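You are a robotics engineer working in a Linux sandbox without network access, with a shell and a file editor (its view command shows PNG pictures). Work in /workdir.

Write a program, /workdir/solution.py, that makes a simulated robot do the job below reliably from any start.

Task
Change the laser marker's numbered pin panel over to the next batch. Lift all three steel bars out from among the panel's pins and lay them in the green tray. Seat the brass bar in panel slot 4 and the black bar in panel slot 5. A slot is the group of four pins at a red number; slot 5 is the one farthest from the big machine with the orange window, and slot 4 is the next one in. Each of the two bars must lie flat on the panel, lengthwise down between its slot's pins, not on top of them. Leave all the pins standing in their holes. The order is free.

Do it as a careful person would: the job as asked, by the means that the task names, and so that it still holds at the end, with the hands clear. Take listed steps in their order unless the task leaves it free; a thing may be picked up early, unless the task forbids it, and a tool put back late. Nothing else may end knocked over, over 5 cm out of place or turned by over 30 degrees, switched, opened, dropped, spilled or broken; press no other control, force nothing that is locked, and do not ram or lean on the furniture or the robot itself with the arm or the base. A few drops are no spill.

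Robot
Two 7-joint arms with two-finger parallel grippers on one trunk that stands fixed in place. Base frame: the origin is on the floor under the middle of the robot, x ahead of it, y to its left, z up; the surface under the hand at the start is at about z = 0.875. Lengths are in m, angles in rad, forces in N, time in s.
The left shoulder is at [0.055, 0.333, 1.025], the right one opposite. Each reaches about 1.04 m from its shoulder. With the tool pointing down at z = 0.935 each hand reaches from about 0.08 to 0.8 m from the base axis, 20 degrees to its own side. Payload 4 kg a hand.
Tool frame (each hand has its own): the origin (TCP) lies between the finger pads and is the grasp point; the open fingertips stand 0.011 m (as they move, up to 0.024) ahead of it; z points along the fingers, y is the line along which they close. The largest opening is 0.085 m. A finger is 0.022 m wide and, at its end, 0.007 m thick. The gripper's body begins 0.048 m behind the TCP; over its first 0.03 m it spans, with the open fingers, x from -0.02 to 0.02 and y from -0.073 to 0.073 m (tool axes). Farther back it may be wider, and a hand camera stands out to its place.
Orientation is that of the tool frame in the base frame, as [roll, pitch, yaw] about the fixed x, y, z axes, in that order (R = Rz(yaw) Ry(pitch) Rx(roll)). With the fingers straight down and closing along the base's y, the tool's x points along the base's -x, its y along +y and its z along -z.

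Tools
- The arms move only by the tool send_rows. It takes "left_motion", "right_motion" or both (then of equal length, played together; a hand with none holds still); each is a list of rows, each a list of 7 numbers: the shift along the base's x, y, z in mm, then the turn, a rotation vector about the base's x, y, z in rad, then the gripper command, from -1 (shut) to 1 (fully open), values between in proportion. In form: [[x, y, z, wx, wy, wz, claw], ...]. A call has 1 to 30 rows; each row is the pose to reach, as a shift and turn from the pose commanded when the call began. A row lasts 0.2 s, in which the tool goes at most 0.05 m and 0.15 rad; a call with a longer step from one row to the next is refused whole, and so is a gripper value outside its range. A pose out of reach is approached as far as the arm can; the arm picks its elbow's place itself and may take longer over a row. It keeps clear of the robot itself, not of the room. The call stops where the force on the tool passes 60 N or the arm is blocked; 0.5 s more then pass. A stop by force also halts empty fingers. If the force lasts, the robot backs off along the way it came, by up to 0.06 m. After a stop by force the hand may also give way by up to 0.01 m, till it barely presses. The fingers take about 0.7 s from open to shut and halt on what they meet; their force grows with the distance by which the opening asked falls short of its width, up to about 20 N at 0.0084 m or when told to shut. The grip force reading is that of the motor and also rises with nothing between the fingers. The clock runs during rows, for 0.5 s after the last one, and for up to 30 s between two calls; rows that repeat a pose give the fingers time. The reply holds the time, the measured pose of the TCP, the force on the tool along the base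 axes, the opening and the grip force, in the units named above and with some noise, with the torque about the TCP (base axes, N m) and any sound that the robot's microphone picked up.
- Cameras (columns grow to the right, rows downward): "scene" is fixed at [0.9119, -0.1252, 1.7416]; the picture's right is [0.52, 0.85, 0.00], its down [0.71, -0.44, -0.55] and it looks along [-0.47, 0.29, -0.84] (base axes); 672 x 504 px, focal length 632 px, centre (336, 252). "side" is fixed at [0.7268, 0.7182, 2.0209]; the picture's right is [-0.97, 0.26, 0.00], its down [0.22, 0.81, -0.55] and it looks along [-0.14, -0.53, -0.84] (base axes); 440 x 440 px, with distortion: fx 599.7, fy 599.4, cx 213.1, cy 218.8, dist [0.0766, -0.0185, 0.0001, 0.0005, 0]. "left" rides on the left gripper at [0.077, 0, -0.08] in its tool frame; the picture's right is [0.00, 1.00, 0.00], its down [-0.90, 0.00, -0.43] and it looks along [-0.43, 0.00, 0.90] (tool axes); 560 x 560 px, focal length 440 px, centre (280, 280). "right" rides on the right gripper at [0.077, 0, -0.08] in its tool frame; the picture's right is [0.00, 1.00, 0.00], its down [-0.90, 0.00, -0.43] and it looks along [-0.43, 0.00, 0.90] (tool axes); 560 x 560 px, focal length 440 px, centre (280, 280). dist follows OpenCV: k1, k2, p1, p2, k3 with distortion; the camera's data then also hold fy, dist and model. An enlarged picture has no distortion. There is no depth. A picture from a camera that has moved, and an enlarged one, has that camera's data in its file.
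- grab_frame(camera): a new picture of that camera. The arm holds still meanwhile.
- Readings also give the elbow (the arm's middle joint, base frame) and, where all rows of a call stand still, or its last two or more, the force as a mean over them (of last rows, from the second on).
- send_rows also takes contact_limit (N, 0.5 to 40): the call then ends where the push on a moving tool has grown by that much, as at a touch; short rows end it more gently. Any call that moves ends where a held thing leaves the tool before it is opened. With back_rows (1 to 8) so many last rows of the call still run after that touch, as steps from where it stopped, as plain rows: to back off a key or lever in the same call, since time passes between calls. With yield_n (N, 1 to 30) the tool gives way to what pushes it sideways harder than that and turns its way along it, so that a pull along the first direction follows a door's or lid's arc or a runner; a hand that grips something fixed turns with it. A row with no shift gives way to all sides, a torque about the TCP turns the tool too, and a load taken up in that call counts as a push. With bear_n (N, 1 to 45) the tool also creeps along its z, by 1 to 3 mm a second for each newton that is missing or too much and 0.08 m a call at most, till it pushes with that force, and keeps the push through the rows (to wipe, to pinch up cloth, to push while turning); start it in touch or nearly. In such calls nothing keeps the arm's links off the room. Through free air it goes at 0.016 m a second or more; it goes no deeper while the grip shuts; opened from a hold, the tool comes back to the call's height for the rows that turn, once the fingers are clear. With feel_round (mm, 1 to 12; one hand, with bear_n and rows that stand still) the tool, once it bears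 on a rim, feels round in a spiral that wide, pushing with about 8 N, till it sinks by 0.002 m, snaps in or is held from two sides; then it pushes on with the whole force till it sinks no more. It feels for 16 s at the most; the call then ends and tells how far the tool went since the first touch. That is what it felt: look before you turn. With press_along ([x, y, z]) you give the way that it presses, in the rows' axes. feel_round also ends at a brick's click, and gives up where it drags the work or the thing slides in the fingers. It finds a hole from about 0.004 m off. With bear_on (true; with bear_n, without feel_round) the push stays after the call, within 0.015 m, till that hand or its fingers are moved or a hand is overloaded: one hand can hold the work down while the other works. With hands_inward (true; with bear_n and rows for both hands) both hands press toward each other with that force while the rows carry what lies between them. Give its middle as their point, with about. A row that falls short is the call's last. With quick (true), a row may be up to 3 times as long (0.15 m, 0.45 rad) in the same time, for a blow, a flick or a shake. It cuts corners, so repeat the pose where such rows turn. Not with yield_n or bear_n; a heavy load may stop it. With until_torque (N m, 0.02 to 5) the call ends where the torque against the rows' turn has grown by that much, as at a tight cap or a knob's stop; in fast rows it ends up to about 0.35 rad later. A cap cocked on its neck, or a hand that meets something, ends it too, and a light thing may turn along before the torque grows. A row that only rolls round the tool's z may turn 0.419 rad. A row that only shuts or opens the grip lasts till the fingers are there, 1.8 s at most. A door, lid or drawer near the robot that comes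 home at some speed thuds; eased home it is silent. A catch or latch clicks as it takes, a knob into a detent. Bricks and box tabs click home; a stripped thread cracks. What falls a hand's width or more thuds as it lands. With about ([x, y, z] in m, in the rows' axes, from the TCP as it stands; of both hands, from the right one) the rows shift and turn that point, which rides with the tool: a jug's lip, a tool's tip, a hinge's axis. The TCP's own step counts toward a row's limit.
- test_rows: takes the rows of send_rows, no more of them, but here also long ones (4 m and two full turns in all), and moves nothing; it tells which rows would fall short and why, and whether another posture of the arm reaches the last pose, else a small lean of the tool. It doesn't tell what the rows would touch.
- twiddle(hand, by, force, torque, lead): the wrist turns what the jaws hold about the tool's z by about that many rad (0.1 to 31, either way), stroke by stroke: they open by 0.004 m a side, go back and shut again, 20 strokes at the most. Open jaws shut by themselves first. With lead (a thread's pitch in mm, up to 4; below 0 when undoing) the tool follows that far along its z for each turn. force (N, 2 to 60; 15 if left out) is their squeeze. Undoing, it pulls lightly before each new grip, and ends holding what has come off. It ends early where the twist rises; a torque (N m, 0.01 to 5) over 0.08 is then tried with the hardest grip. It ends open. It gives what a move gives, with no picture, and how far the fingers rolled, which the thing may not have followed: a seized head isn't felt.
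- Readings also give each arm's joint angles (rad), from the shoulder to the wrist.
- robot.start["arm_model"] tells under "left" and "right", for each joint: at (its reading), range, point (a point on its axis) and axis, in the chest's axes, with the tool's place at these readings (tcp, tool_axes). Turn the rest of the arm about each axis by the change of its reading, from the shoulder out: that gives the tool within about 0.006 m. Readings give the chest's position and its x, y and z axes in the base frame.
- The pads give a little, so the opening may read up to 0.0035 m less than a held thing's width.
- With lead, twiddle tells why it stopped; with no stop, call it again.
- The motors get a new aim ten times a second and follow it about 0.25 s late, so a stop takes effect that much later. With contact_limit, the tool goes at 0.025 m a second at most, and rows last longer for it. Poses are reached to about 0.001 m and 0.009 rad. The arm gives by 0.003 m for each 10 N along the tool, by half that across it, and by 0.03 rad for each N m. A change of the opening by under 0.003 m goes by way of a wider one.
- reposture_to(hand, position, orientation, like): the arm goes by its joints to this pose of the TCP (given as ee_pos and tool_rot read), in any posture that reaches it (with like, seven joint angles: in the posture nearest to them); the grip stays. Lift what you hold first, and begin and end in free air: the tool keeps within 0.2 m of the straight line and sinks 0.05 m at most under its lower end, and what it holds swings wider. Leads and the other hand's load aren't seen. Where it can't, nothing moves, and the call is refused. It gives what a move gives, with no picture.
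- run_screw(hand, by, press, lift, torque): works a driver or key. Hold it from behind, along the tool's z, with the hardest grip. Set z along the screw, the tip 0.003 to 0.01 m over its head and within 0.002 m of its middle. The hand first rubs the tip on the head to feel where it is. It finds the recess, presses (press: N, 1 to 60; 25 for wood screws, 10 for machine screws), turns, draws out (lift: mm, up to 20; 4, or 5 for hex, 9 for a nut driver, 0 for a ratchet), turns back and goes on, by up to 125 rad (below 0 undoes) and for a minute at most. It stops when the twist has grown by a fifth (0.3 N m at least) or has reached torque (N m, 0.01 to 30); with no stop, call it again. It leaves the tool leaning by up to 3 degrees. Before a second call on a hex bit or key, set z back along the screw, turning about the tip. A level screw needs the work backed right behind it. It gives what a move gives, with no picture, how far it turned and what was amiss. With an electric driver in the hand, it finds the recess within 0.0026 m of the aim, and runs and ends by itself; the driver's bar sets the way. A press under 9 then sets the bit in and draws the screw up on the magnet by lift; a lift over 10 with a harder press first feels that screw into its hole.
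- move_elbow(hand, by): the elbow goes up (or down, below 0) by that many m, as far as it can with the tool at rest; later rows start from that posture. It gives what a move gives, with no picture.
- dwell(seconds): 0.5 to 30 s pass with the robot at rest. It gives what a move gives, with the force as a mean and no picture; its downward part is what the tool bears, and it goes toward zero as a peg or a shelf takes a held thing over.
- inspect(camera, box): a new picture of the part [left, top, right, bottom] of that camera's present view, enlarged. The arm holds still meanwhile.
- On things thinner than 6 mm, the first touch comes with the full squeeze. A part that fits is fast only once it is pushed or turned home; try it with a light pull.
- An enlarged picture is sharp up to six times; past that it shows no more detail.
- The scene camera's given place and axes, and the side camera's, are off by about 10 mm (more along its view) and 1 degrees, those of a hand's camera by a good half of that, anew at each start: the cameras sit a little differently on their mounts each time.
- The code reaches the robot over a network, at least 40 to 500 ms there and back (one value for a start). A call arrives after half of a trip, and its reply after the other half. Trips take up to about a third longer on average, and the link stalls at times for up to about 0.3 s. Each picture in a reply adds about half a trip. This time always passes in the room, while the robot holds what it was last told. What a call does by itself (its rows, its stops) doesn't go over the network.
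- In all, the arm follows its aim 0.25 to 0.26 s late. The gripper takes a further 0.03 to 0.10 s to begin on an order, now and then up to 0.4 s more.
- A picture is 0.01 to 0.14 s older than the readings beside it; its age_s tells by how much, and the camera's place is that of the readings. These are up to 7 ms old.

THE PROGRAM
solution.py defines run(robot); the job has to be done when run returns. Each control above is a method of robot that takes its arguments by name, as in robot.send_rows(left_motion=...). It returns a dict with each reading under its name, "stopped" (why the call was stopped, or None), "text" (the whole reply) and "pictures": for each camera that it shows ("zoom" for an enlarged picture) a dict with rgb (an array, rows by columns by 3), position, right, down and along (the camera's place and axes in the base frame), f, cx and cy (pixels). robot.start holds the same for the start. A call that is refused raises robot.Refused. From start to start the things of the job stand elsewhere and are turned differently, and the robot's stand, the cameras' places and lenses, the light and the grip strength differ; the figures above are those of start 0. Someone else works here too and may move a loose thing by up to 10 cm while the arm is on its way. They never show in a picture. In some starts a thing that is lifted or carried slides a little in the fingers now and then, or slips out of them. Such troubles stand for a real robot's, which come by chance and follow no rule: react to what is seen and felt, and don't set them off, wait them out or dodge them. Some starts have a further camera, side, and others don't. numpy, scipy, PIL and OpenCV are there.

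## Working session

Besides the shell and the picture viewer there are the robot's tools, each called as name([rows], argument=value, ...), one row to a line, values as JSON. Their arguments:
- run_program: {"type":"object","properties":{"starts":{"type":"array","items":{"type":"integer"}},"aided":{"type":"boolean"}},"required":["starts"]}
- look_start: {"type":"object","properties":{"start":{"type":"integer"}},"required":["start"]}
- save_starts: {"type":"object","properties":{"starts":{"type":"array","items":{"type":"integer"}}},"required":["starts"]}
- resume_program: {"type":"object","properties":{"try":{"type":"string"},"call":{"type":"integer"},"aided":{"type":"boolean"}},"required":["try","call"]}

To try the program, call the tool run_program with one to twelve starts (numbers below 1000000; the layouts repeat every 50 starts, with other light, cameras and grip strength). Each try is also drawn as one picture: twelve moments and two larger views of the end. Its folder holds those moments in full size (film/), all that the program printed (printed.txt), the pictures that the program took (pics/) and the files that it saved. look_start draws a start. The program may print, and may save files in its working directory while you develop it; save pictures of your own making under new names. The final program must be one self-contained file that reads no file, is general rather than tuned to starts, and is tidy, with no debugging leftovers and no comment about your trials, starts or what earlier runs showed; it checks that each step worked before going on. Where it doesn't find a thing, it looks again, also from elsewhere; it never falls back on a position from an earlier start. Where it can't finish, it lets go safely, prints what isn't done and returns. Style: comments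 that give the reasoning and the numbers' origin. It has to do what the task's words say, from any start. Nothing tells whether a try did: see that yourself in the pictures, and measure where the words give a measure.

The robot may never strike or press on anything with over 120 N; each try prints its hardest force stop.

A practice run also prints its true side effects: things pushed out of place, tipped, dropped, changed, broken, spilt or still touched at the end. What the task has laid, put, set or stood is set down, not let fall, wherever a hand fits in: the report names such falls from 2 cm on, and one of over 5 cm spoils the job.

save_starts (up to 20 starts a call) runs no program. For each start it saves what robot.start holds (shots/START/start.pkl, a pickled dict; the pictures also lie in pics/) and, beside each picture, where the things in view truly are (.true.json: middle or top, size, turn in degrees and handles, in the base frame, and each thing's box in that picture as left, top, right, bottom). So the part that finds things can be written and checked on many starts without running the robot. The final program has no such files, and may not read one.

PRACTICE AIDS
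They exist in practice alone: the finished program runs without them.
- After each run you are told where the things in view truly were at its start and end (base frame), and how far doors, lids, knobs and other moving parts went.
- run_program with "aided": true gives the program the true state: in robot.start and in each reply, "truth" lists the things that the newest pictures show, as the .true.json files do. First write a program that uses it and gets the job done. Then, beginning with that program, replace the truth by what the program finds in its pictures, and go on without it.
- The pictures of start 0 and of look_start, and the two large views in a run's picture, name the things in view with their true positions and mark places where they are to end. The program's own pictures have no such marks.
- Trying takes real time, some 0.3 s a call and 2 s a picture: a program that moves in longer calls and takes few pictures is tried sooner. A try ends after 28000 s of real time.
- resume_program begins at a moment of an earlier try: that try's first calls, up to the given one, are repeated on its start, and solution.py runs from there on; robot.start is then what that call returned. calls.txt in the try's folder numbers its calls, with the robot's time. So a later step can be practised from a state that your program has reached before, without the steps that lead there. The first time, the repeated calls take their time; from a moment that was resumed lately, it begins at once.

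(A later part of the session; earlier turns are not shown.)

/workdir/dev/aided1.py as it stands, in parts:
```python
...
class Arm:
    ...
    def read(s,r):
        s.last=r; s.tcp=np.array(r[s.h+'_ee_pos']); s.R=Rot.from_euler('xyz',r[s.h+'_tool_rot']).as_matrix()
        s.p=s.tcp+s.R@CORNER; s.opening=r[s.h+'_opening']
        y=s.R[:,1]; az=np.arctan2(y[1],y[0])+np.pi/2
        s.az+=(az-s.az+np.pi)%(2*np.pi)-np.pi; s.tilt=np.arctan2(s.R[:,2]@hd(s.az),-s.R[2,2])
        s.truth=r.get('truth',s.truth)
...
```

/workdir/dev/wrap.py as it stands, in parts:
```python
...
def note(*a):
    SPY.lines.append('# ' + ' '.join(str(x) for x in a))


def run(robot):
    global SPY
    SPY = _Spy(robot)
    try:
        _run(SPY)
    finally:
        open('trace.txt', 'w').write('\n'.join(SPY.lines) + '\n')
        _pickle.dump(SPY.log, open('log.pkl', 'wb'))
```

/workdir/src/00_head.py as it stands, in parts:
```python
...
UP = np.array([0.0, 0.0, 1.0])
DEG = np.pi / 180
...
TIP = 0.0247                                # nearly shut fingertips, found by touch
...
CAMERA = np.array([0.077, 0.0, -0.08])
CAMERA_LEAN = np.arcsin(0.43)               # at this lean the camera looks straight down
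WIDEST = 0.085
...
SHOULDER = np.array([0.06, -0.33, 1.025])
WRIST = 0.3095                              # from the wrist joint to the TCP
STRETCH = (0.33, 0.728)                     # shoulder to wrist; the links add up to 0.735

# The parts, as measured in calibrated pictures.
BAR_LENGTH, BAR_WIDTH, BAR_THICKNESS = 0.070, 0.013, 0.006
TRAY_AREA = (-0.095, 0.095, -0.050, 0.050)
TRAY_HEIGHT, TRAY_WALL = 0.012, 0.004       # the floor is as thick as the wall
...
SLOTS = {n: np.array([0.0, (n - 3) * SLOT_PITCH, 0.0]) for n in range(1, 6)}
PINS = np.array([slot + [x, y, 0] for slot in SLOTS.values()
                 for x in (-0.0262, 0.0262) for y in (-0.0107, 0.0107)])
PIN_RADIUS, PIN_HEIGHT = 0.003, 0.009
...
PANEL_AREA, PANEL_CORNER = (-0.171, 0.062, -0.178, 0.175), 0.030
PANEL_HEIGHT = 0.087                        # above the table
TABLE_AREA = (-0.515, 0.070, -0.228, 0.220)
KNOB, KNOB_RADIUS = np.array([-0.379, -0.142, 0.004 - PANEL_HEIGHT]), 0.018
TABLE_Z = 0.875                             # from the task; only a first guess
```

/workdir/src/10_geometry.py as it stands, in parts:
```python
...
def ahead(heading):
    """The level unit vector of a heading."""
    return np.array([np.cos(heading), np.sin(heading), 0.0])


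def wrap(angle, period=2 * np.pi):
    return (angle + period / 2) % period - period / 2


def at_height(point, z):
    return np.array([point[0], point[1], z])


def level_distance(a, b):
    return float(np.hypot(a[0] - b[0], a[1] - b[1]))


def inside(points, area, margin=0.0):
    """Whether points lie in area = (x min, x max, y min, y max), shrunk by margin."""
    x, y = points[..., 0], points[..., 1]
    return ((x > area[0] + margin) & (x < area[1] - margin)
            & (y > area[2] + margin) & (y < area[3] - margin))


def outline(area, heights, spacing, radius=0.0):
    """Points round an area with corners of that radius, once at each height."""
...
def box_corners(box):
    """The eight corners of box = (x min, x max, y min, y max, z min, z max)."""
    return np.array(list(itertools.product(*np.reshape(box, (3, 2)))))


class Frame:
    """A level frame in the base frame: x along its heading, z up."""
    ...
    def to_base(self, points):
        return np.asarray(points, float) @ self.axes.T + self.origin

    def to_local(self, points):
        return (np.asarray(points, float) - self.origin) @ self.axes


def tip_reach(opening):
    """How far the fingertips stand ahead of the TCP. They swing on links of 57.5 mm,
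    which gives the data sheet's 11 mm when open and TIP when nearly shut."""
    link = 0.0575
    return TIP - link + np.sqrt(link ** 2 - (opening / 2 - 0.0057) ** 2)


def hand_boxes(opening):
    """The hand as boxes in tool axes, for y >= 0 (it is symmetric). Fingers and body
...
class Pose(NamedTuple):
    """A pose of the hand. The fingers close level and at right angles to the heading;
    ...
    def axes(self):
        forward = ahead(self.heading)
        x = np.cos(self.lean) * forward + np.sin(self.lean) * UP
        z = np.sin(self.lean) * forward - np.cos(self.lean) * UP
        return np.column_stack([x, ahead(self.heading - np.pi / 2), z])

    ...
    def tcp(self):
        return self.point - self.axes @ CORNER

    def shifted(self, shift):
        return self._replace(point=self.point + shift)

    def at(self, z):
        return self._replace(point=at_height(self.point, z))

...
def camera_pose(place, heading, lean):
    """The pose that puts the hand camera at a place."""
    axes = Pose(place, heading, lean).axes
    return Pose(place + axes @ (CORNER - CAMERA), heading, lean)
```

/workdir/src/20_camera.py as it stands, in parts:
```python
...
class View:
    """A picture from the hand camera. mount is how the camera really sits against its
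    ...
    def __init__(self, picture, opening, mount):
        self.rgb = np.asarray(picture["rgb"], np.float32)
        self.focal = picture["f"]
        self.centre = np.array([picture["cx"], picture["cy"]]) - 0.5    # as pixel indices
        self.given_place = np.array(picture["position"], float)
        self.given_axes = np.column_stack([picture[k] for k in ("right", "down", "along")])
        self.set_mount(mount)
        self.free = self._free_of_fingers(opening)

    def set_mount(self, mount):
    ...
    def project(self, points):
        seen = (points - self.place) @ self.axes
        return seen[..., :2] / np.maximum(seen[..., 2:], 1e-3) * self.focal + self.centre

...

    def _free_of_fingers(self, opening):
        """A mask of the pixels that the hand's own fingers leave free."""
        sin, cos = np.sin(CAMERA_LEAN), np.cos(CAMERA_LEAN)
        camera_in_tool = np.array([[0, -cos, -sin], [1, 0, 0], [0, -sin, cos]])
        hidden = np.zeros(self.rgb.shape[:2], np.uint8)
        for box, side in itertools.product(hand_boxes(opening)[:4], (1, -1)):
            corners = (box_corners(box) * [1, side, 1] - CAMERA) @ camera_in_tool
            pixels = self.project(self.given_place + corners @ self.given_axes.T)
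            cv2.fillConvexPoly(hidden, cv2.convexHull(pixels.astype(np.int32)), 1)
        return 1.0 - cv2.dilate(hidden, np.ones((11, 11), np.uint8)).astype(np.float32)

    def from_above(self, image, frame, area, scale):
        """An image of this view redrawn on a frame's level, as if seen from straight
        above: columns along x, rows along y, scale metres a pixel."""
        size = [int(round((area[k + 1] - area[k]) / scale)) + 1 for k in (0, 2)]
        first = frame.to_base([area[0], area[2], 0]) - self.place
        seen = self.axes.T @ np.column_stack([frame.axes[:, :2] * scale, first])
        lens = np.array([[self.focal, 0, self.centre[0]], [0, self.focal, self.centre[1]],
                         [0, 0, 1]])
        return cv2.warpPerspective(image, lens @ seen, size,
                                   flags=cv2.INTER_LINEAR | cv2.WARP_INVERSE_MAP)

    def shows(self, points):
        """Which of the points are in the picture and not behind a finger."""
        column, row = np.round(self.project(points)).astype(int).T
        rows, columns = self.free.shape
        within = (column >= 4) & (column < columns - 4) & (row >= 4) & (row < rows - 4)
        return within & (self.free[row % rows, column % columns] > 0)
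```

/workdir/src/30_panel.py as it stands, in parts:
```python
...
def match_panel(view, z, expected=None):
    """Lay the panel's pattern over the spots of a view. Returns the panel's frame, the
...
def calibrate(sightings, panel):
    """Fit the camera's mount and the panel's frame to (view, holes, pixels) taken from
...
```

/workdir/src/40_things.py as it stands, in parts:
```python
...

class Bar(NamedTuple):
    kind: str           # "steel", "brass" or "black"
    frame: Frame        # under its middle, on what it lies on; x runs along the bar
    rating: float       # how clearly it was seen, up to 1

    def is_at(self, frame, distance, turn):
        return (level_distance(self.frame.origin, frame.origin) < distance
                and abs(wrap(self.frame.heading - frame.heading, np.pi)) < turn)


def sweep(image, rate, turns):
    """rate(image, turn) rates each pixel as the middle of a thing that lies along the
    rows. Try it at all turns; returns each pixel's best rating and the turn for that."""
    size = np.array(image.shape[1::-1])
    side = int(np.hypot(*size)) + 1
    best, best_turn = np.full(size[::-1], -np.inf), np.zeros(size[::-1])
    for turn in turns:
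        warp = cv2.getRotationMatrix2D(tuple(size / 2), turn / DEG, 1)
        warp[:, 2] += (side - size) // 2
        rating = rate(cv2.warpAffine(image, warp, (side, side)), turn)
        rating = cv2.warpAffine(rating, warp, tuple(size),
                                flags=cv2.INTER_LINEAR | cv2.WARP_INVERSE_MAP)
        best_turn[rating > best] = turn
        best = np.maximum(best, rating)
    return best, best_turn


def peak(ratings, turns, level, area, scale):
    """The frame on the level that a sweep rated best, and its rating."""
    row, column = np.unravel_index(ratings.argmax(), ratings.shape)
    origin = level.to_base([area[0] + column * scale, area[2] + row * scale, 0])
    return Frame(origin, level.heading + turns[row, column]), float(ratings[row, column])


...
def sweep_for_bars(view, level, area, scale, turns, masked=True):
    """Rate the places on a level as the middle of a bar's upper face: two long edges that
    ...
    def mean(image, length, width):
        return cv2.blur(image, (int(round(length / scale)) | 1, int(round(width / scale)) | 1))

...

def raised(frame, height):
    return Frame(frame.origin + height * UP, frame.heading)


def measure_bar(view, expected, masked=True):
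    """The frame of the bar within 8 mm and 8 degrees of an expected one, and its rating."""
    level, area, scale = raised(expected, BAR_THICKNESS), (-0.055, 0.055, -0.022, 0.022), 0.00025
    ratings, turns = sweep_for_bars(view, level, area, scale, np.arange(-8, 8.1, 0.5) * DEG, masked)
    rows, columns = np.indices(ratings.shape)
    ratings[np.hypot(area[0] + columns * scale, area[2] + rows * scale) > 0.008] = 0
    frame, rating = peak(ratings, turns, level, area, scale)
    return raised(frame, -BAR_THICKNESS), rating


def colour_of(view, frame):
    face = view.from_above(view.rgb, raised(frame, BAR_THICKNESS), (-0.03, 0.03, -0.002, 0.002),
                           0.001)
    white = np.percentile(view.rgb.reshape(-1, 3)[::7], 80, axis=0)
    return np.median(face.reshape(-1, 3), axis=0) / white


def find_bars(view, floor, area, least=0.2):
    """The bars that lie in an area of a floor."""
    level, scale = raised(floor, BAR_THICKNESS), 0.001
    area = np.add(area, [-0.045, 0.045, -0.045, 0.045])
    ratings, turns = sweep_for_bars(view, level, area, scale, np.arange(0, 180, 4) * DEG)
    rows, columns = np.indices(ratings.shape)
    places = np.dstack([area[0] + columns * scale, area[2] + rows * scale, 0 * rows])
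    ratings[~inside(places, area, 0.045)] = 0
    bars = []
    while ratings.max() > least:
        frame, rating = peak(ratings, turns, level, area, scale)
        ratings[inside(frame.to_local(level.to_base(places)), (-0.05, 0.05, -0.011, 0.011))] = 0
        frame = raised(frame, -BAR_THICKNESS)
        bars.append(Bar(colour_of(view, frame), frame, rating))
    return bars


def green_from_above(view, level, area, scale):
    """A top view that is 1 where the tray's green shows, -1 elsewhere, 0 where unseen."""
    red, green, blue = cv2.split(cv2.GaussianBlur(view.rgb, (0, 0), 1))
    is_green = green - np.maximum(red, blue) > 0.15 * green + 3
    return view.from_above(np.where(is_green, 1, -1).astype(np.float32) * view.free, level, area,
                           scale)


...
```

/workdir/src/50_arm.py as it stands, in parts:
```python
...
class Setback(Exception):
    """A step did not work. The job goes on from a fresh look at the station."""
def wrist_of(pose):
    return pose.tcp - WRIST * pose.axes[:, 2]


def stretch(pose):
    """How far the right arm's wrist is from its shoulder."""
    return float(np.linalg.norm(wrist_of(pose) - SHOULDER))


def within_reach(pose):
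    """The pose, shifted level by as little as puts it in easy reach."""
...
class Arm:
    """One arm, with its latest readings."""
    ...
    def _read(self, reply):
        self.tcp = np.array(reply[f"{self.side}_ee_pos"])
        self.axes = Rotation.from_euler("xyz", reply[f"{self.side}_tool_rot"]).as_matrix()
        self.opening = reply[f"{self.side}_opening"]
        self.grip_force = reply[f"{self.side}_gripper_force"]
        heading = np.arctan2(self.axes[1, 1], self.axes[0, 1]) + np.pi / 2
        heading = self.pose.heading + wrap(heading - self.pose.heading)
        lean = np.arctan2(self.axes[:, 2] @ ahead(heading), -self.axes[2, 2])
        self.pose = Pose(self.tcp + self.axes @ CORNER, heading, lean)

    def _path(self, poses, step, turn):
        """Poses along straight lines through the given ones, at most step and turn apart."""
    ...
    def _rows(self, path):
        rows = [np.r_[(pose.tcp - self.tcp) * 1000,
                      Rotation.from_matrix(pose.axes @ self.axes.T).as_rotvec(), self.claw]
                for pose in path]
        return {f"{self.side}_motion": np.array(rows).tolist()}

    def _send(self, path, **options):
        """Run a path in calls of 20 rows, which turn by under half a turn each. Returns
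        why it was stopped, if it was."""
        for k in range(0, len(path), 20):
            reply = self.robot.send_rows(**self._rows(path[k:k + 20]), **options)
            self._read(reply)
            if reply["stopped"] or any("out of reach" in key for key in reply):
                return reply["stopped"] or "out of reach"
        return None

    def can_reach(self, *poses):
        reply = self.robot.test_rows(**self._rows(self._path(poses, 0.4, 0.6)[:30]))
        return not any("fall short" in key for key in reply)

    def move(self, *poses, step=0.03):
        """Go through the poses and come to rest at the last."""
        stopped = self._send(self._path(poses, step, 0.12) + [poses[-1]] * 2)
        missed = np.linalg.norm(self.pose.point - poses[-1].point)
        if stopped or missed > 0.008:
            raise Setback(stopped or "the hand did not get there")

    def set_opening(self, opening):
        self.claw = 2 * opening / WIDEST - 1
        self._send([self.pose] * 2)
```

```bash
cd /workdir && python3 - <<'E'
s=open('src/00_head.py').read()
s=s.replace('''STRETCH = (0.33, 0.728)                     # shoulder to wrist; the links add up to 0.735
''','''STRETCH = (0.33, 0.728)                     # shoulder to wrist; the links add up to 0.735
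HEADINGS = (-55 * DEG, 140 * DEG)           # well within the last joint's range
''')
s=s.replace('''TRAY_AREA =''','''BAR_AREA = (-BAR_LENGTH / 2, BAR_LENGTH / 2, -BAR_WIDTH / 2, BAR_WIDTH / 2)
TRAY_AREA =''')
s=s.replace('''TABLE_Z = 0.875                             # from the task; only a first guess
''','''MACHINE_Y = -0.36                           # beyond its low ledge the machine rises
TABLE_Z = 0.875                             # from the task; only a first guess

# The job.
COUNTS = {"steel": 3, "brass": 1, "black": 1}
GOAL_SLOTS = {"brass": 4, "black": 5}
TRAVEL = 0.030                              # over the panel; clears a bar that lies on pins
HOVER = 0.025                               # over a floor; clears a bar on its narrow side
TOUCH = 3.0                                 # N; three times the force sensor's noise
''')
open('src/00_head.py','w').write(s)

s=open('src/10_geometry.py').read()
s=s.replace('''        return (np.asarray(points, float) - self.origin) @ self.axes
''','''        return (np.asarray(points, float) - self.origin) @ self.axes

    def moved(self, shift, turn=0.0):
        """The frame shifted along its own axes, then turned."""
        return Frame(self.to_base(shift), self.heading + turn)

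    def lines_up(self, other, distance, turn):
        """Whether two bars on these frames would lie alike, either end first."""
        return (level_distance(self.origin, other.origin) < distance
                and abs(wrap(self.heading - other.heading, np.pi)) < turn)
''')
open('src/10_geometry.py','w').write(s)

s=open('src/20_camera.py').read()
s=s.replace('''        self.free = self._free_of_fingers(opening)
''','''        self.free = np.ones(self.rgb.shape[:2], np.float32)     # 0 where something is in the way
        sin, cos = np.sin(CAMERA_LEAN), np.cos(CAMERA_LEAN)
        camera_in_tool = np.array([[0, -cos, -sin], [1, 0, 0], [0, -sin, cos]])
        for finger, side in itertools.product(hand_boxes(opening)[:4], (1, -1)):
            corners = (box_corners(finger) * [1, side, 1] - CAMERA) @ camera_in_tool
            self.hide(self.given_place + corners @ self.given_axes.T)
''')
a=s.index('    def _free_of_fingers'); b=s.index('    def from_above')
s=s[:a]+'''    def hide(self, corners):
        """Leave out what a body with these corners covers, and 5 px round it."""
        if np.all((corners - self.place) @ self.axes[:, 2] > 0.02):
            hull = cv2.convexHull(self.project(corners).astype(np.int32))
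            cv2.fillConvexPoly(self.free, hull, 0)
            cv2.polylines(self.free, [hull], True, 0, 10)

'''+s[b:]
open('src/20_camera.py','w').write(s)

s=open('src/40_things.py').read()
a=s.index('class Bar('); b=s.index('def sweep(')
s=s[:a]+'''class Bar(NamedTuple):
    kind: str           # "steel", "brass" or "black"
    frame: Frame        # under its middle, on what it lies on; x runs along the bar
    rating: float       # how clearly it was seen, up to 1


'''+s[b:]
a=s.index('def raised('); s=s[:a]+'''def measure_bar(view, expected, masked=True):
    """The frame of the bar within 8 mm and 8 degrees of an expected one, or None."""
    level = expected.moved(BAR_THICKNESS * UP)
    area, scale = (-0.055, 0.055, -0.022, 0.022), 0.00025
    ratings, turns = sweep_for_bars(view, level, area, scale, np.arange(-8, 8.1, 0.5) * DEG, masked)
    ratings[np.linalg.norm(pixel_places(ratings, area, scale), axis=2) > 0.008] = 0
    frame, rating = peak(ratings, turns, level, area, scale)
    return frame.moved(-BAR_THICKNESS * UP) if rating > LEAST_RATING else None


def kind_of(view, face):
    """Tell a bar's kind by its upper face, against the white of table and panel. Brass
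    shows at most 0.6 as much blue as red. The black bar reaches 0.44 of white in glare,
    and steel falls to 0.55 where it mirrors nothing bright. None for the tray's green."""
    strip = view.from_above(view.rgb, face, (-0.03, 0.03, -0.002, 0.002), 0.001)
    white = np.percentile(view.rgb.reshape(-1, 3), 80, axis=0)
    red, green, blue = np.median(strip.reshape(-1, 3), axis=0) / white
    if green > 1.3 * red:
        return None
    return "brass" if blue < 0.75 * red else "black" if green < 0.45 else "steel"


def find_bars(view, floor, area):
    """The bars that lie in an area of a floor."""
    level, scale, border = floor.moved(BAR_THICKNESS * UP), 0.001, 0.045
    area = np.add(area, [-border, border, -border, border])
    ratings, turns = sweep_for_bars(view, level, area, scale, np.arange(0, 180, 4) * DEG)
    places = pixel_places(ratings, area, scale)
    ratings[~inside(places, area, border)] = 0
    bars = []
    while ratings.max() > LEAST_RATING:
        face, rating = peak(ratings, turns, level, area, scale)
        ratings[inside(face.to_local(level.to_base(places)), BAR_AREA, -0.004)] = 0
        kind = kind_of(view, face)
        if kind:
            bars.append(Bar(kind, face.moved(-BAR_THICKNESS * UP), rating))
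    return bars


def green_from_above(view, level, area, scale):
    """A top view that is 1 where the tray's green shows, -1 elsewhere, 0 where unseen."""
    red, green, blue = cv2.split(cv2.GaussianBlur(view.rgb, (0, 0), 1))
    is_green = green - np.maximum(red, blue) > 0.15 * green + 3
    signed = np.where(is_green, view.free, -view.free)
    return view.from_above(signed, level, area, scale)


def find_tray(views, table):
    """The tray's frame on the table, or None. At half the tray's height its outline is
    wider than the tray by the same on all sides, so the middle comes out right."""
    level, scale = table.moved(TRAY_HEIGHT / 2 * UP), 0.002
    green = np.sign(sum(green_from_above(view, level, TRAY_RANGE, scale) for view in views))
    # Bars that lie in the tray hide its green: close gaps of up to 20 mm.
    green[cv2.morphologyEx(green, cv2.MORPH_CLOSE, np.ones((11, 11), np.uint8)) > 0] = 1
    size = tuple(int(2 * TRAY_AREA[k] / scale) | 1 for k in (1, 3))
    ratings, turns = sweep(cv2.GaussianBlur(green, (0, 0), 2),
                           lambda image, _: cv2.blur(image, size), np.arange(0, 180, 1.5) * DEG)
    frame, rating = peak(ratings, turns, level, TRAY_RANGE, scale)
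    # The blur leaves 0.9 for a tray in full view.
    return frame.moved(-TRAY_HEIGHT / 2 * UP) if rating > 0.7 else None


def tray_has_moved(view, table, tray):
    """Whether over 3 square cm of a view disagree with where the tray should be."""
    level, scale = table.moved(TRAY_HEIGHT / 2 * UP), 0.002
    green = green_from_above(view, level, TRAY_RANGE, scale)
    places = tray.to_local(level.to_base(pixel_places(green, TRAY_RANGE, scale)))
    wrong = ((green < -0.5) & inside(places, TRAY_AREA, 0.005)
             | (green > 0.5) & ~inside(places, TRAY_AREA, -0.008))
    return wrong.sum() * scale ** 2 > 3e-4
'''
s=s.replace('''def peak(''','''def pixel_places(image, area, scale):
    """For each pixel of a top view of the area, its place on the level."""
    rows, columns = np.indices(image.shape)
    return np.dstack([area[0] + columns * scale, area[2] + rows * scale, 0 * rows])


def peak(''')
s=s.replace('''class Bar(''','''LEAST_RATING = 0.2      # bars rate 0.3 to 0.7; rims, shadows and rows of pins under 0.15
TRAY_RANGE = np.add(TABLE_AREA, [-0.08, 0.08, -0.08, 0.08])     # it may overhang the table


class Bar(''')
open('src/40_things.py','w').write(s)

s=open('src/50_arm.py').read()
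a=s.index('    def _send')
s=s[:a]+'''    def _send(self, path, **options):
        """Run a path in calls of 24 rows, which turn by under half a turn each. Returns
        why it was stopped, if it was."""
        for k in range(0, len(path), 24):
            reply = self.robot.send_rows(**self._rows(path[k:k + 24]), **options)
            self._read(reply)
            if reply["stopped"] or any("out of reach" in key for key in reply):
                return reply["stopped"] or "out of reach"
        return None

    def can_reach(self, *poses):
        reply = self.robot.test_rows(**self._rows(self._path(poses, 0.4, 0.6)[:30]))
        return not any("fall short" in key for key in reply)

    def move(self, *poses, step=0.03):
        """Go through the poses and come to rest at the last. A long move can end some
        millimetres off; a short one then makes up for it."""
        goal = poses[-1]
        for way in (poses, [goal], [goal]):
            stopped = self._send(self._path(way, step, 0.12) + [goal] * 2)
            if stopped:
                raise Setback(stopped)
            if np.linalg.norm(self.pose.point - goal.point) < 0.003:
                return
        raise Setback("the hand did not get there")

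    def lower(self, goal):
        """Go down the vertical through the goal until something is touched, 10 mm below
        the goal at the latest. Returns how far above the goal that was."""
        way = [goal.at(self.pose.point[2] - 0.001), goal.shifted(-0.010 * UP)]
        stopped = self._send(self._path(way, 0.002, 0.03), contact_limit=TOUCH)
        if stopped is None or "force" not in stopped:
            raise Setback(stopped or "nothing was there to touch")
        return self.pose.point[2] - goal.point[2]

    def set_opening(self, opening):
        claw = 2 * opening / WIDEST - 1
        if claw != self.claw:
            self.claw = claw
            self._send([self.pose] * 2)

    def reposture(self, pose, joints):
        """Go to a pose in the posture that is nearest to these joint angles."""
        self._read(self.robot.reposture_to(
            hand=self.side, position=pose.tcp.tolist(), like=joints,
            orientation=Rotation.from_matrix(pose.axes).as_euler("xyz").tolist()))
'''
s=s.replace('''        self.grip_force = reply[f"{self.side}_gripper_force"]
''','''        self.joints = reply[f"{self.side}_joint angles"]
''')
open('src/50_arm.py','w').write(s)
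E
cat > src/60_plan.py <<'E'


# ---------------------------------------------------------------- planning

class Grip(NamedTuple):
    """How the hand holds a bar."""
    turn: float         # the hand's heading against the bar's
    along: float        # from the bar's middle to the fingers
    lean: float
    width: float        # of what lies between the fingers
    opening: float      # on the way down and up

    def pose(self, frame):
        """The pose that holds a bar on this frame, the fingertips level with its underside."""
        heading = HEADINGS[0] + (frame.heading + self.turn - HEADINGS[0]) % (2 * np.pi)
        pose = Pose(frame.to_base([self.along, 0, 0]), heading, self.lean)
        # The pads touch the bar in a triangle; this is how far its middle is from their corner.
        middle = BAR_THICKNESS * (1 / np.tan(self.lean) - np.tan(self.lean)) / 3
        return pose.shifted((TIP - tip_reach(self.width)) * pose.axes[:, 2]
                            - middle * ahead(heading))

    def frame(self, pose):
        """Where the bar is that this pose holds."""
        heading = pose.heading - self.turn
        return Frame(pose.point - self.pose(Frame([0, 0, 0], heading)).point, heading)

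    def boxes(self):
        """The hand with all the room that its fingers sweep as they shut."""
        boxes = hand_boxes(self.opening)
        boxes[:4, 2] = (self.width - BAR_WIDTH + BAR_THICKNESS) / 2
        return boxes


# The best grips come first. The slots are only in reach with a lean of about 46 degrees,
# which also lets the fingers' corners in between the pins; less lean helps near the robot.
# A bar whose sides are blocked is taken by its ends.
LEANS = (46 * DEG, 50 * DEG, 25 * DEG, 12 * DEG)
GRIPS = ([Grip(turn, along, lean, BAR_WIDTH, opening)
          for along in (0, 0.008, -0.008, 0.016, -0.016, 0.024, -0.024)
          for opening in (0.028, 0.020) for lean in LEANS for turn in (0, np.pi)]
         + [Grip(turn, 0, lean, BAR_LENGTH, 0.078)
            for lean in LEANS for turn in (np.pi / 2, -np.pi / 2)])


def fixtures():
    """Points on all that stands fast, in the panel's frame."""
    pin = outline(PIN_RADIUS * np.array([-1, 1, -1, 1]), [0.003, PIN_HEIGHT], 0.004, PIN_RADIUS)
    knob = outline(KNOB_RADIUS * np.array([-1, 1, -1, 1]), [0.004, 0.016], 0.005, KNOB_RADIUS)
    machine = itertools.product(np.arange(-0.9, 0.3, 0.03), [MACHINE_Y], np.arange(-0.09, 0.4, 0.03))
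    return np.vstack([outline(PANEL_AREA, np.arange(0, -PANEL_HEIGHT, -0.016), 0.008, PANEL_CORNER),
                      *(np.unique(pin.round(5), axis=0) + place for place in PINS),
                      knob + KNOB, list(machine)])


def clearance(points, boxes):
    """The least distance from points to boxes that are mirrored in y, in the same axes."""
    points = np.column_stack([points[:, 0], np.abs(points[:, 1]), points[:, 2]])[:, None]
    beyond = np.maximum(np.maximum(boxes[:, ::2] - points, points - boxes[:, 1::2]), 0)
    return np.linalg.norm(beyond, axis=2).min()


def in_range(pose):
    """Whether the right arm takes a pose with ease, its wrist well ahead of the trunk."""
    return (pose.heading < HEADINGS[1] and STRETCH[0] < stretch(pose) < STRETCH[1]
            and wrist_of(pose)[0] > 0.22)


class Station:
    """What is known about the station, and where the hand can go in it."""

    def __init__(self, panel):
        self.panel = panel
        self.table = panel.moved(-PANEL_HEIGHT * UP)
        self.fixtures = panel.to_base(fixtures())
        self.tray = None
        self.bars = []
        self.laid = []          # the frames at which bars were set down in their goals

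    def slot(self, kind):
        return self.panel.moved(SLOTS[GOAL_SLOTS[kind]])

    def in_tray(self, frame, margin=0.0):
        """Whether a bar on this frame is within the tray's rim, by this margin."""
        corners = frame.to_base(box_corners(BAR_AREA + (0, 0)))
        return bool(self.tray and inside(self.tray.to_local(corners), TRAY_AREA, margin).all())

    def is_done(self, bar):
        """A bar that fell into its goal doesn't count: it may lie askew or on edge."""
        if not any(bar.frame.lines_up(frame, 0.007, 8 * DEG) for frame in self.laid):
            return False
        if bar.kind == "steel":
            return self.in_tray(bar.frame)
        return bar.frame.lines_up(self.slot(bar.kind), 0.006, 5 * DEG)

    def pending(self):
        """The bars still to be moved. Those on the panel come first, to clear the slots."""
        return sorted((bar for bar in self.bars if not self.is_done(bar)),
                      key=lambda bar: (-round(bar.frame.origin[2] - self.panel.origin[2], 1),
                                       bar.kind != "steel"))

    def forget(self, bar):
        self.bars = [other for other in self.bars if other is not bar]
        self.laid = [frame for frame in self.laid if not frame.lines_up(bar.frame, 0.007, 8 * DEG)]

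    def obstacles(self, without=None):
        points = [self.fixtures]
        if self.tray:
            for area in (TRAY_AREA, np.add(TRAY_AREA, TRAY_WALL * np.array([1, -1, 1, -1]))):
                points.append(self.tray.to_base(outline(area, [0.006, TRAY_HEIGHT], 0.004)))
        points += [bar.frame.to_base(outline(BAR_AREA, [0.002, 0.008], 0.004))
                   for bar in self.bars if bar is not without]
        return np.vstack(points)

    @staticmethod
    def hand_fits(grip, frame, obstacles, margin):
        pose = grip.pose(frame)
        return (in_range(pose) and in_range(pose.shifted(TRAVEL * UP))
                and clearance((obstacles - pose.tcp) @ pose.axes, grip.boxes()) > margin)

    def fits(self, grip, frame, obstacles, margin):
        """Whether hand and bar both have room on this frame."""
        return (self.hand_fits(grip, frame, obstacles, margin)
                and clearance(frame.to_local(obstacles), np.array([BAR_AREA + (0, 0.02)])) > margin)

    def goal_places(self, bar, grip):
        """The frames in its goal at which this grip can set the bar down, best first."""
        obstacles = self.obstacles(without=bar)
        if bar.kind in GOAL_SLOTS:
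            # The pins leave the bar only 1.2 mm a side.
            frame = self.slot(bar.kind).moved([0, 0, 0], -grip.turn)
            if (grip.width == BAR_WIDTH and self.hand_fits(grip, frame, obstacles, 0.003)
                    and self.fits(grip, frame, obstacles, 0.0005)):
                yield frame
        elif self.tray:
            def cost(frame):
                """Bars lie best across the tray and from its ends inwards, which leaves
                room for the others; the arm works best neither folded nor twisted."""
                x, y, _ = self.tray.to_local(frame.origin)
                pose = grip.pose(frame)
                return (abs(wrap(frame.heading - self.tray.heading - np.pi / 2, np.pi)) / (30 * DEG)
                        + abs(y) / 0.03 - abs(x) / 0.05 + max(0.42 - stretch(pose), 0) / 0.04
                        + abs(pose.heading - 60 * DEG) / (60 * DEG))

            frames = [self.tray.moved([x, y, TRAY_WALL + 0.001], turn)
                      for x in np.linspace(-0.06, 0.06, 9) for y in np.linspace(-0.024, 0.024, 5)
                      for turn in np.arange(0, 360, 15) * DEG]
            frames = [frame for frame in frames if self.in_tray(frame, TRAY_WALL + 0.008)]
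            for frame in sorted(frames, key=cost):
                if self.fits(grip, frame, obstacles, 0.006):
                    yield frame

    def spare_places(self, bar, grip):
        """Free places on the table, nearest first, from which the best grip can take the
        bar again and where there is room to tip it over."""
        obstacles = self.obstacles(without=bar)
        roomy = GRIPS[0]._replace(opening=0.070)
        frames = [self.table.moved([x, y, 0.001], turn)
                  for x in np.arange(TABLE_AREA[0] + 0.07, PANEL_AREA[0] - 0.04, 0.02)
                  for y in np.arange(TABLE_AREA[2] + 0.07, TABLE_AREA[3] - 0.07, 0.02)
                  for turn in (0, 45 * DEG, -45 * DEG)]
        for frame in sorted(frames, key=lambda f: level_distance(f.origin, bar.frame.origin)):
            if self.in_tray(frame, -0.04) or not self.fits(roomy, frame, obstacles, 0.008):
                continue
            for turned in (frame, frame.moved([0, 0, 0], np.pi)):
                if self.fits(grip, turned, obstacles, 0.006):
                    yield turned

    def plans(self, bar):
        """Ways to move a bar, as grip and place, best first: straight to its goal if one
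        grip suits both ends of the way, else to a spare place."""
        obstacles = self.obstacles(without=bar)
        for margin, places in itertools.product((0.004, 0.0015), (self.goal_places, self.spare_places)):
            for grip in GRIPS:
                if self.hand_fits(grip, bar.frame, obstacles, margin):
                    for place in itertools.islice(places(bar, grip), 1):
                        yield grip, place
E
cat > src/70_job.py <<'E'


# ---------------------------------------------------------------- the job

# Places for the camera in the panel's frame, with the hand's turn against the panel and its
# lean in degrees. Different turns and leans tell the camera's mount from the panel's place,
# and two far-apart views from one direction fix the panel's heading.
CALIBRATION_VIEWS = [((-0.17, -0.07, 0.21), 35, 50), ((-0.19, 0.09, 0.21), -45, 50),
                     ((-0.09, 0.0, 0.16), 0, 15), ((-0.13, -0.10, 0.19), 0, 46),
                     ((-0.13, 0.10, 0.19), 0, 46)]
# Steel stands out best from straight above, where it mirrors no lamp. The first views of
# each list cover the slots and the table; the others are for what these don't show.
PANEL_VIEWS = [((0.0, -0.036, 0.21), 0, 42), ((0.0, 0.107, 0.21), 0, 42),
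               ((-0.16, 0.0, 0.30), 0, 42), ((-0.07, 0.09, 0.21), 0, 38),
               ((-0.07, -0.09, 0.21), 0, 38), ((0.0, 0.036, 0.18), 0, 44),
               ((0.0, -0.11, 0.18), 0, 44)]
TABLE_VIEWS = [((-0.29, 0.0, 0.29), 0, 25), ((-0.44, 0.0, 0.29), 0, 25),
               ((-0.23, 0.10, 0.18), 0, 25), ((-0.23, -0.10, 0.18), 0, 25),
               ((-0.40, -0.10, 0.18), 0, 25), ((-0.40, 0.10, 0.18), 20, 25),
               ((-0.31, 0.0, 0.18), 45, 25)]


class Job:
    """The right arm does all the work: only it reaches both the steel bars and slot 5."""

    def __init__(self, robot):
        self.robot = robot
        self.arm = Arm(robot, "right")
        self.mount = np.zeros(6)
        self.station = None
        self.held = None            # the bar in the fingers and its grip
        self.easy_posture = None
        self.tried = []             # the poses at which a bar could not be taken
        self.empty_pin_holes = 0

    # ---- getting about

    def park_left_arm(self):
        """Swing the idle hand out to the side, high above the bench's things."""
        left, shoulder, side = Arm(self.robot, "left"), SHOULDER * [1, -1, 1], 55 * DEG
        swing = side - np.arctan2(*(left.pose.point - shoulder)[1::-1])
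        left.move(Pose(shoulder + 0.32 * ahead(side) + 0.2 * UP, left.pose.heading + swing, 0.0))

    def raised(self, pose):
        return pose.at(max(pose.point[2], self.station.panel.origin[2] + TRAVEL))

    def travel(self, goal):
        """Up to where nothing is in the way, across, and after a halt down to the goal."""
        self.arm.move(self.raised(self.arm.pose), self.raised(goal))
        if goal.point[2] < self.arm.pose.point[2] - 0.003:
            self.arm.move(goal, step=0.02)

    # ---- looking

    def picture(self):
        picture = self.robot.grab_frame(camera="right")["pictures"]["right"]
        return View(picture, self.arm.opening, self.mount)

    def look(self, place, turn, lean):
        panel = self.station.panel
        pose = camera_pose(panel.to_base(place), panel.heading + turn * DEG, lean * DEG)
        self.travel(within_reach(self.raised(pose)))
        return self.picture()

    def find_panel(self):
        """Look round from high up until the whole panel is in view, then close in on it."""
        for heading, distance in itertools.product((38, 55, 20, 72, 0, -25), (0.56, 0.46)):
            place = at_height(SHOULDER + distance * ahead(heading * DEG), TABLE_Z + 0.5)
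            self.arm.move(within_reach(camera_pose(place, heading * DEG, 45 * DEG)))
            view = self.picture()
            match = match_panel(view, TABLE_Z + PANEL_HEIGHT)
            if match:
                break
        else:
            raise Setback("the panel was not found")
        rough, sightings = match[0], [(view, *match[1:])]
        self.station = Station(rough)
        for viewpoint in CALIBRATION_VIEWS:
            view = self.look(*viewpoint)
            match = match_panel(view, rough.origin[2], rough)
            if match:
                sightings.append((view, *match[1:]))
        mount, panel, error = calibrate(sightings, rough)
        # A good fit leaves about 0.1 px.
        if len(sightings) < len(CALIBRATION_VIEWS) or error > 0.5:
            self.station = None
            raise Setback("the pictures of the panel disagree")
        self.mount, self.station = mount, Station(panel)

    def survey(self):
        """Find the tray and the bars anew, from more places while any is missing."""
        station, seen, table_views = self.station, [], []
        holes = np.zeros(len(PINS), bool)
        if not self.held:
            self.arm.set_opening(WIDEST)
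        for stage in (slice(0, 2), slice(2, None)):
            for viewpoint in PANEL_VIEWS[stage]:
                view = self.look(*viewpoint)
                seen += find_bars(view, station.panel, PANEL_AREA)
                holes |= empty_holes(view, station.panel.to_base(PINS))
            for viewpoint in TABLE_VIEWS[stage]:
                table_views.append(self.look(*viewpoint))
                self.easy_posture = self.easy_posture or (self.arm.pose, self.arm.joints)
                seen += find_bars(table_views[-1], station.table.moved(0.002 * UP), FREE_TABLE)
            station.tray = find_tray(table_views, station.table)
            station.bars = likeliest(seen)
            if station.tray and len(station.bars) + bool(self.held) >= sum(COUNTS.values()):
                break
        self.empty_pin_holes = int(holes.sum())
        station.bars = [bar._replace(frame=bar.frame.moved(0.003 * UP))
                        if station.in_tray(bar.frame) else bar for bar in station.bars]

    def tray_has_moved(self, view):
        station = self.station
        frames = [bar.frame for bar in station.bars]
        if self.held:
            frames.append(self.held[1].frame(self.arm.pose))
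        for frame in frames:
            view.hide(frame.to_base(box_corners((-0.04, 0.04, -0.011, 0.011, -0.004, 0.013))))
        return station.tray is not None and tray_has_moved(view, station.table, station.tray)

    # ---- taking a bar

    def choose_grip(self, bar):
        """The best grip that the arm can really take, and that hasn't failed on this bar."""
        def has_failed(plan):
            pose = plan[0].pose(bar.frame)
            return sum(level_distance(pose.point, other.point) < 0.005
                       and abs(pose.heading - other.heading) < 10 * DEG for other in self.tried) > 1

        plans = (plan for plan in self.station.plans(bar) if not has_failed(plan))
        for grip, place in itertools.islice(plans, 12):
            start, end = grip.pose(bar.frame), grip.pose(place)
            if self.arm.can_reach(self.raised(self.arm.pose), self.raised(start), start,
                                  self.raised(start), self.raised(end), end):
                return grip
        return None

    def pick(self, bar, grip):
        """Take the bar and draw it straight up. Returns whether it lies flat in the grip."""
        arm = self.arm
        arm.set_opening(grip.opening)
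        self.travel(grip.pose(bar.frame).shifted(HOVER * UP))
        self.tried.append(grip.pose(bar.frame))
        # Things may have been moved since they were last seen, so look once more.
        view = self.picture()
        frame = measure_bar(view, bar.frame)
        if frame is None or self.tray_has_moved(view):
            raise Setback("the bar or the tray is no longer where it was")
        # The bars are thin: only fingers that have touched the floor hold all of their height.
        pose = grip.pose(frame)
        growth = (tip_reach(grip.width) - tip_reach(grip.opening)) * np.cos(grip.lean)
        if arm.lower(pose.shifted(-growth * UP)) > 0.004:
            raise Setback("a finger came down on something")
        if growth > 0.001:
            arm.move(pose.at(arm.pose.point[2] + growth))
        arm.set_opening(0.0)
        flat = abs(arm.opening - grip.width) < 0.002
        if not flat and abs(arm.opening - BAR_THICKNESS) > 0.002:
            arm.set_opening(grip.opening)
            raise Setback("the fingers did not shut on the bar alone")
        self.tried.pop()
        self.station.forget(bar)
        self.held = bar, grip
        arm.move(arm.pose.shifted(0.015 * UP), step=0.003)
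        return flat

    # ---- setting it down

    def check_grip(self):
        if self.arm.opening < BAR_THICKNESS / 2:
            raise Setback("the bar slipped out of the fingers")

    def let_go(self):
        """Open the fingers on a bar that rests, and note where that is."""
        self.check_grip()
        bar, grip = self.held
        self.arm.set_opening(min(grip.opening, grip.width + 0.011))
        self.held = None
        bar = bar._replace(frame=grip.frame(self.arm.pose))
        self.station.bars.append(bar)
        return bar

    def set_down(self, places):
        """Set the held bar down at the best of the places, and return it."""
        for _ in range(3):
            bar, grip = self.held
            poses = (grip.pose(place) for place in itertools.islice(places(bar, grip), 12))
            pose = next((pose for pose in poses if self.arm.can_reach(
                self.raised(self.arm.pose), self.raised(pose), pose)), None)
            if pose is None:
                raise Setback("there is no room for the bar")
            self.travel(pose.shifted(HOVER * UP))
            self.check_grip()
            # A bar that has slid in the fingers touches up to 6 mm early; a rim does so by more.
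            if not self.tray_has_moved(self.picture()) and self.arm.lower(pose) < 0.007:
                return self.let_go()
            self.survey()
        raise Setback("the bar could not be set down")

    def confirm(self, bar, goal, tolerance):
        """Draw the fingers out and count the bar as laid if it is seen to lie at its goal."""
        self.arm.move(self.arm.pose.shifted(HOVER * UP), step=0.005)
        frame = measure_bar(self.picture(), goal)
        if frame is None or not frame.lines_up(goal, *tolerance):
            raise Setback(f"the {bar.kind} bar did not stay where it was set down")
        self.station.laid.append(frame)

    def lay_in_tray(self):
        bar = self.set_down(self.station.goal_places)
        self.confirm(bar, bar.frame, (0.007, 6 * DEG))

    def set_aside(self, tip_over=False):
        """Put the held bar on the table, to be gripped afresh. One that stands on its narrow
        side is pushed over near its top, upwards as well, since that edge rises as it tips."""
        self.set_down(self.station.spare_places)
        here = self.arm.pose
        if tip_over:
            sideways = ahead(here.heading + np.pi / 2)
            self.arm.move(here.shifted(0.008 * UP), here.shifted(0.008 * (UP + sideways)),
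                          here.shifted(0.013 * UP + 0.019 * sideways), step=0.003)

    def aim_at_slot(self):
        """The slot's frame and the pose that seats the held bar in it. One picture shows
        the bar and the holes before the slot, so errors of camera and arm drop out."""
        bar, grip = self.held
        panel, slot = self.station.panel, SLOTS[GOAL_SLOTS[bar.kind]]
        for back in (0.15, 0.16, 0.14):
            self.travel(Pose(panel.to_base([-back, 0.7 * slot[1], TRAVEL]), panel.heading, grip.lean))
            self.check_grip()
            view, expected = self.picture(), grip.frame(self.arm.pose)
            match, held = match_panel(view, panel.origin[2], panel), measure_bar(view, expected, False)
            if match and held:
                goal = match[0].moved(slot, -grip.turn)
                return goal, grip.pose(goal.moved(-expected.to_local(held.origin)))
        raise Setback("the bar and its slot could not be seen together")

    def seat(self):
        """Lower the held bar between its pins. The arm strays by about as much as the pins
        allow, so it may land on one, 9 mm up; then it tries again, a little to the side."""
        arm = self.arm
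        goal, pose = self.aim_at_slot()
        sideways, correction = ahead(pose.heading + np.pi / 2), 0.0
        self.travel(pose.shifted(0.020 * UP))
        for search in (0, 0, 0, 0.0008, -0.0008, 0.0016, -0.0016):
            aim = pose.shifted((search + correction) * sideways)
            height = arm.lower(aim)
            self.check_grip()
            if 0.002 < height < 0.007:
                # It may only rub a pin: from the middle it goes on down.
                height = arm.lower(aim)
            if height < 0.007:
                self.confirm(self.let_go(), goal, (0.003, 3 * DEG))
                return
            correction = 0.5 * (aim.point - arm.pose.point) @ sideways
            arm.move(arm.pose.shifted(0.004 * UP))
        raise Setback("the bar did not go down between the pins")

    # ---- the whole

    def move_next_bar(self):
        for bar in self.station.pending():
            grip = self.choose_grip(bar)
            if grip:
                break
        else:
            raise Setback("no grip was found for the bars that are left")
        flat = self.pick(bar, grip)
        if not flat or next(self.station.goal_places(bar, grip), None) is None:
            self.set_aside(tip_over=not flat)
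            self.survey()
        elif bar.kind == "steel":
            self.lay_in_tray()
        else:
            self.seat()

    def recover(self):
        """After a setback: put down what is still held, and unwind the arm."""
        if self.held and self.arm.opening < BAR_THICKNESS / 2:
            self.held = None
            self.arm.set_opening(GRIPS[0].opening)
        if self.held:
            self.set_aside()
        self.arm.move(self.raised(self.arm.pose), step=0.01)
        if self.easy_posture:
            pose, joints = self.easy_posture
            self.travel(pose)
            if np.abs(np.subtract(self.arm.joints, joints)).max() > 1.0:
                self.arm.reposture(pose, joints)

    def work(self):
        """Go on until a fresh survey finds nothing more to do."""
        for attempt in range(16):
            try:
                if attempt == 0:
                    self.park_left_arm()
                if self.station is None:
                    self.find_panel()
                else:
                    self.recover()
                for _ in range(4):
                    self.survey()
                    if not self.station.pending():
                        return
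                    for _ in range(12):
                        if self.station.pending():
                            self.move_next_bar()
            except (Setback, self.robot.Refused) as setback:
                print(f"Setback: {setback}")

    def leave(self):
        """Let go of anything still held, where it rests, and lift the hand clear."""
        if self.station is None:
            return
        try:
            if self.held:
                self.arm.lower(self.arm.pose.at(self.station.table.origin[2]))
                self.let_go()
            self.arm.move(self.arm.pose.at(self.station.panel.origin[2] + 0.15), step=0.02)
        except (Setback, self.robot.Refused) as setback:
            print(f"The hand could not be lifted clear: {setback}")

    def undone(self):
        if self.station is None:
            return ["the panel was not found, and nothing was moved"]
        done = [bar.kind for bar in self.station.bars if self.station.is_done(bar)]
        left = [f"the {kind} bar is not seated in slot {slot}"
                for kind, slot in GOAL_SLOTS.items() if kind not in done]
        if done.count("steel") < COUNTS["steel"]:
            left.append(f"only {done.count('steel')} of the steel bars lie in the tray")
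        if self.empty_pin_holes:
            left.append(f"{self.empty_pin_holes} of the pins are out of their holes")
        return left


def run(robot):
    job = Job(robot)
    job.work()
    job.leave()
    undone = job.undone()
    print("Not done: " + "; ".join(undone) + "." if undone else "The panel is changed over.")
E
python3 - <<'E'
s=open('/workdir/src/40_things.py').read()
s=s.replace('''def green_from_above''','''def likeliest(seen):
    """Each bar once, from its clearest sighting, and no more of a kind than there are.
    Glare only ever lightens, so a bar that looked black in any view is the black one."""
    bars = []
    for bar in sorted(seen, key=lambda bar: -bar.rating):
        if any(bar.frame.lines_up(other.frame, 0.010, 20 * DEG) for other in bars):
            continue
        if any(other.kind == "black" and bar.frame.lines_up(other.frame, 0.004, 8 * DEG)
               for other in seen):
            bar = bar._replace(kind="black")
        if sum(other.kind == bar.kind for other in bars) < COUNTS[bar.kind]:
            bars.append(bar)
    return bars


def green_from_above''')
s=s.replace('''TRAY_RANGE =''','''FREE_TABLE = (TABLE_AREA[0], PANEL_AREA[0] + 0.005, *TABLE_AREA[2:])
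TRAY_RANGE =''')
open('/workdir/src/40_things.py','w').write(s)
s=open('/workdir/src/30_panel.py').read()
s+='''

def empty_holes(view, places):
    """At which of the places a hole is seen with no pin in it."""
    grey = cv2.GaussianBlur(view.rgb.mean(axis=2), (0, 0), 2)
    column, row = np.clip(np.round(view.project(places)).astype(int), 0, len(grey) - 1).T
    return view.shows(places) & (grey[row, column] < 0.2 * np.percentile(grey, 80))
'''
open('/workdir/src/30_panel.py','w').write(s)
s=open('/workdir/dev/wrap.py').read()
s=s.replace('''def run(robot):
    global SPY''','''def _fmt(v):
    if isinstance(v, Frame): return f"F({np.round(v.origin, 4).tolist()},{v.heading / DEG:.1f})"
    if isinstance(v, Bar): return f"{v.kind}{_fmt(v.frame)}r{v.rating:.2f}"
    if isinstance(v, Grip): return f"G(t{v.turn / DEG:.0f} a{v.along} l{v.lean / DEG:.0f} o{v.opening})"
    if isinstance(v, Pose): return f"P({np.round(v.point, 4).tolist()},{v.heading / DEG:.1f},{v.lean / DEG:.0f})"
    if isinstance(v, View): return 'V'
    if isinstance(v, float): return f"{v:.4f}"
    if isinstance(v, (list, tuple)): return '[' + ' '.join(_fmt(x) for x in v) + ']'
    if isinstance(v, np.ndarray): return str(np.round(v, 4).tolist()) if v.size < 7 else f"arr{v.shape}"
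    return str(v)[:40]


def _trace(owner, name, after=None):
    f = owner[name] if isinstance(owner, dict) else getattr(owner, name)

    def g(*a, **k):
        try:
            r = f(*a, **k)
        except Exception as e:
            note(name, 'RAISED', repr(e)[:120]); raise
        note(name, _fmt(a if isinstance(owner, dict) else a[1:]) if after is None else after(a[0]), '->', _fmt(r))
        return r
    if isinstance(owner, dict): owner[name] = g
    else: setattr(owner, name, g)


for _n in ('choose_grip', 'pick', 'let_go', 'aim_at_slot', 'tray_has_moved', 'confirm', 'set_aside'): _trace(Job, _n)
_trace(Job, 'survey', lambda j: 'tray ' + _fmt(j.station.tray) + _fmt(j.station.bars) + f' pending {len(j.station.pending())}')
_trace(Job, 'find_panel', lambda j: (_pickle.dump((j.mount, j.station.panel.origin, j.station.panel.heading), open('cal.pkl', 'wb')), _fmt([j.mount, j.station.panel]))[1])
_trace(Arm, 'lower')
_trace(globals(), 'measure_bar')


def run(robot):
    global SPY''')
open('/workdir/dev/wrap.py','w').write(s)
E
./build.sh dev && python3 -c "
import solution as s, time
t=time.time(); f=s.fixtures(); print(len(f))
st=s.Station(s.Frame([.7375,.1615,.962],s.np.pi/4)); st.tray=s.Frame([.375,.045,.875],38*s.DEG)
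B=lambda k,x,y,z,h: s.Bar(k,s.Frame([x,y,z],h*s.DEG),1)
st.bars=[B('steel',.69,.215,.962,45),B('steel',.737,.161,.962,45),B('steel',.788,.111,.962,45),B('brass',.475,.049,.877,43),B('black',.525,-.035,.877,30)]
for b in st.pending():
    t=time.time(); p=next(st.plans(b),None); print(b.kind,s._fmt(p),p and s._fmt(p[0].pose(p[1])),round(time.time()-t,1)); st.forget(b); st.bars.append(b._replace(frame=p[1]))
"
```

```text
2036
steel [G(t0 a0 l46 o0.028) F([0.4223, 0.0819, 0.88],113.0)] P([0.4222, 0.0821, 0.88],113.0,46) 0.2
steel [G(t0 a0 l46 o0.028) F([0.3395, 0.0173, 0.88],128.0)] P([0.3395, 0.0174, 0.88],128.0,46) 0.2
steel [G(t0 a0 l46 o0.028) F([0.3868, 0.0542, 0.88],128.0)] P([0.3867, 0.0543, 0.88],128.0,46) 0.3
brass [G(t90 a0 l50 o0.078) F([0.5063, 0.018, 0.876],0.0)] P([0.5063, 0.0248, 0.8708],90.0,50) 0.7
black [G(t0 a0 l46 o0.028) F([0.6363, 0.2627, 0.962],45.0)] P([0.6364, 0.2628, 0.962],45.0,46) 0.0
```

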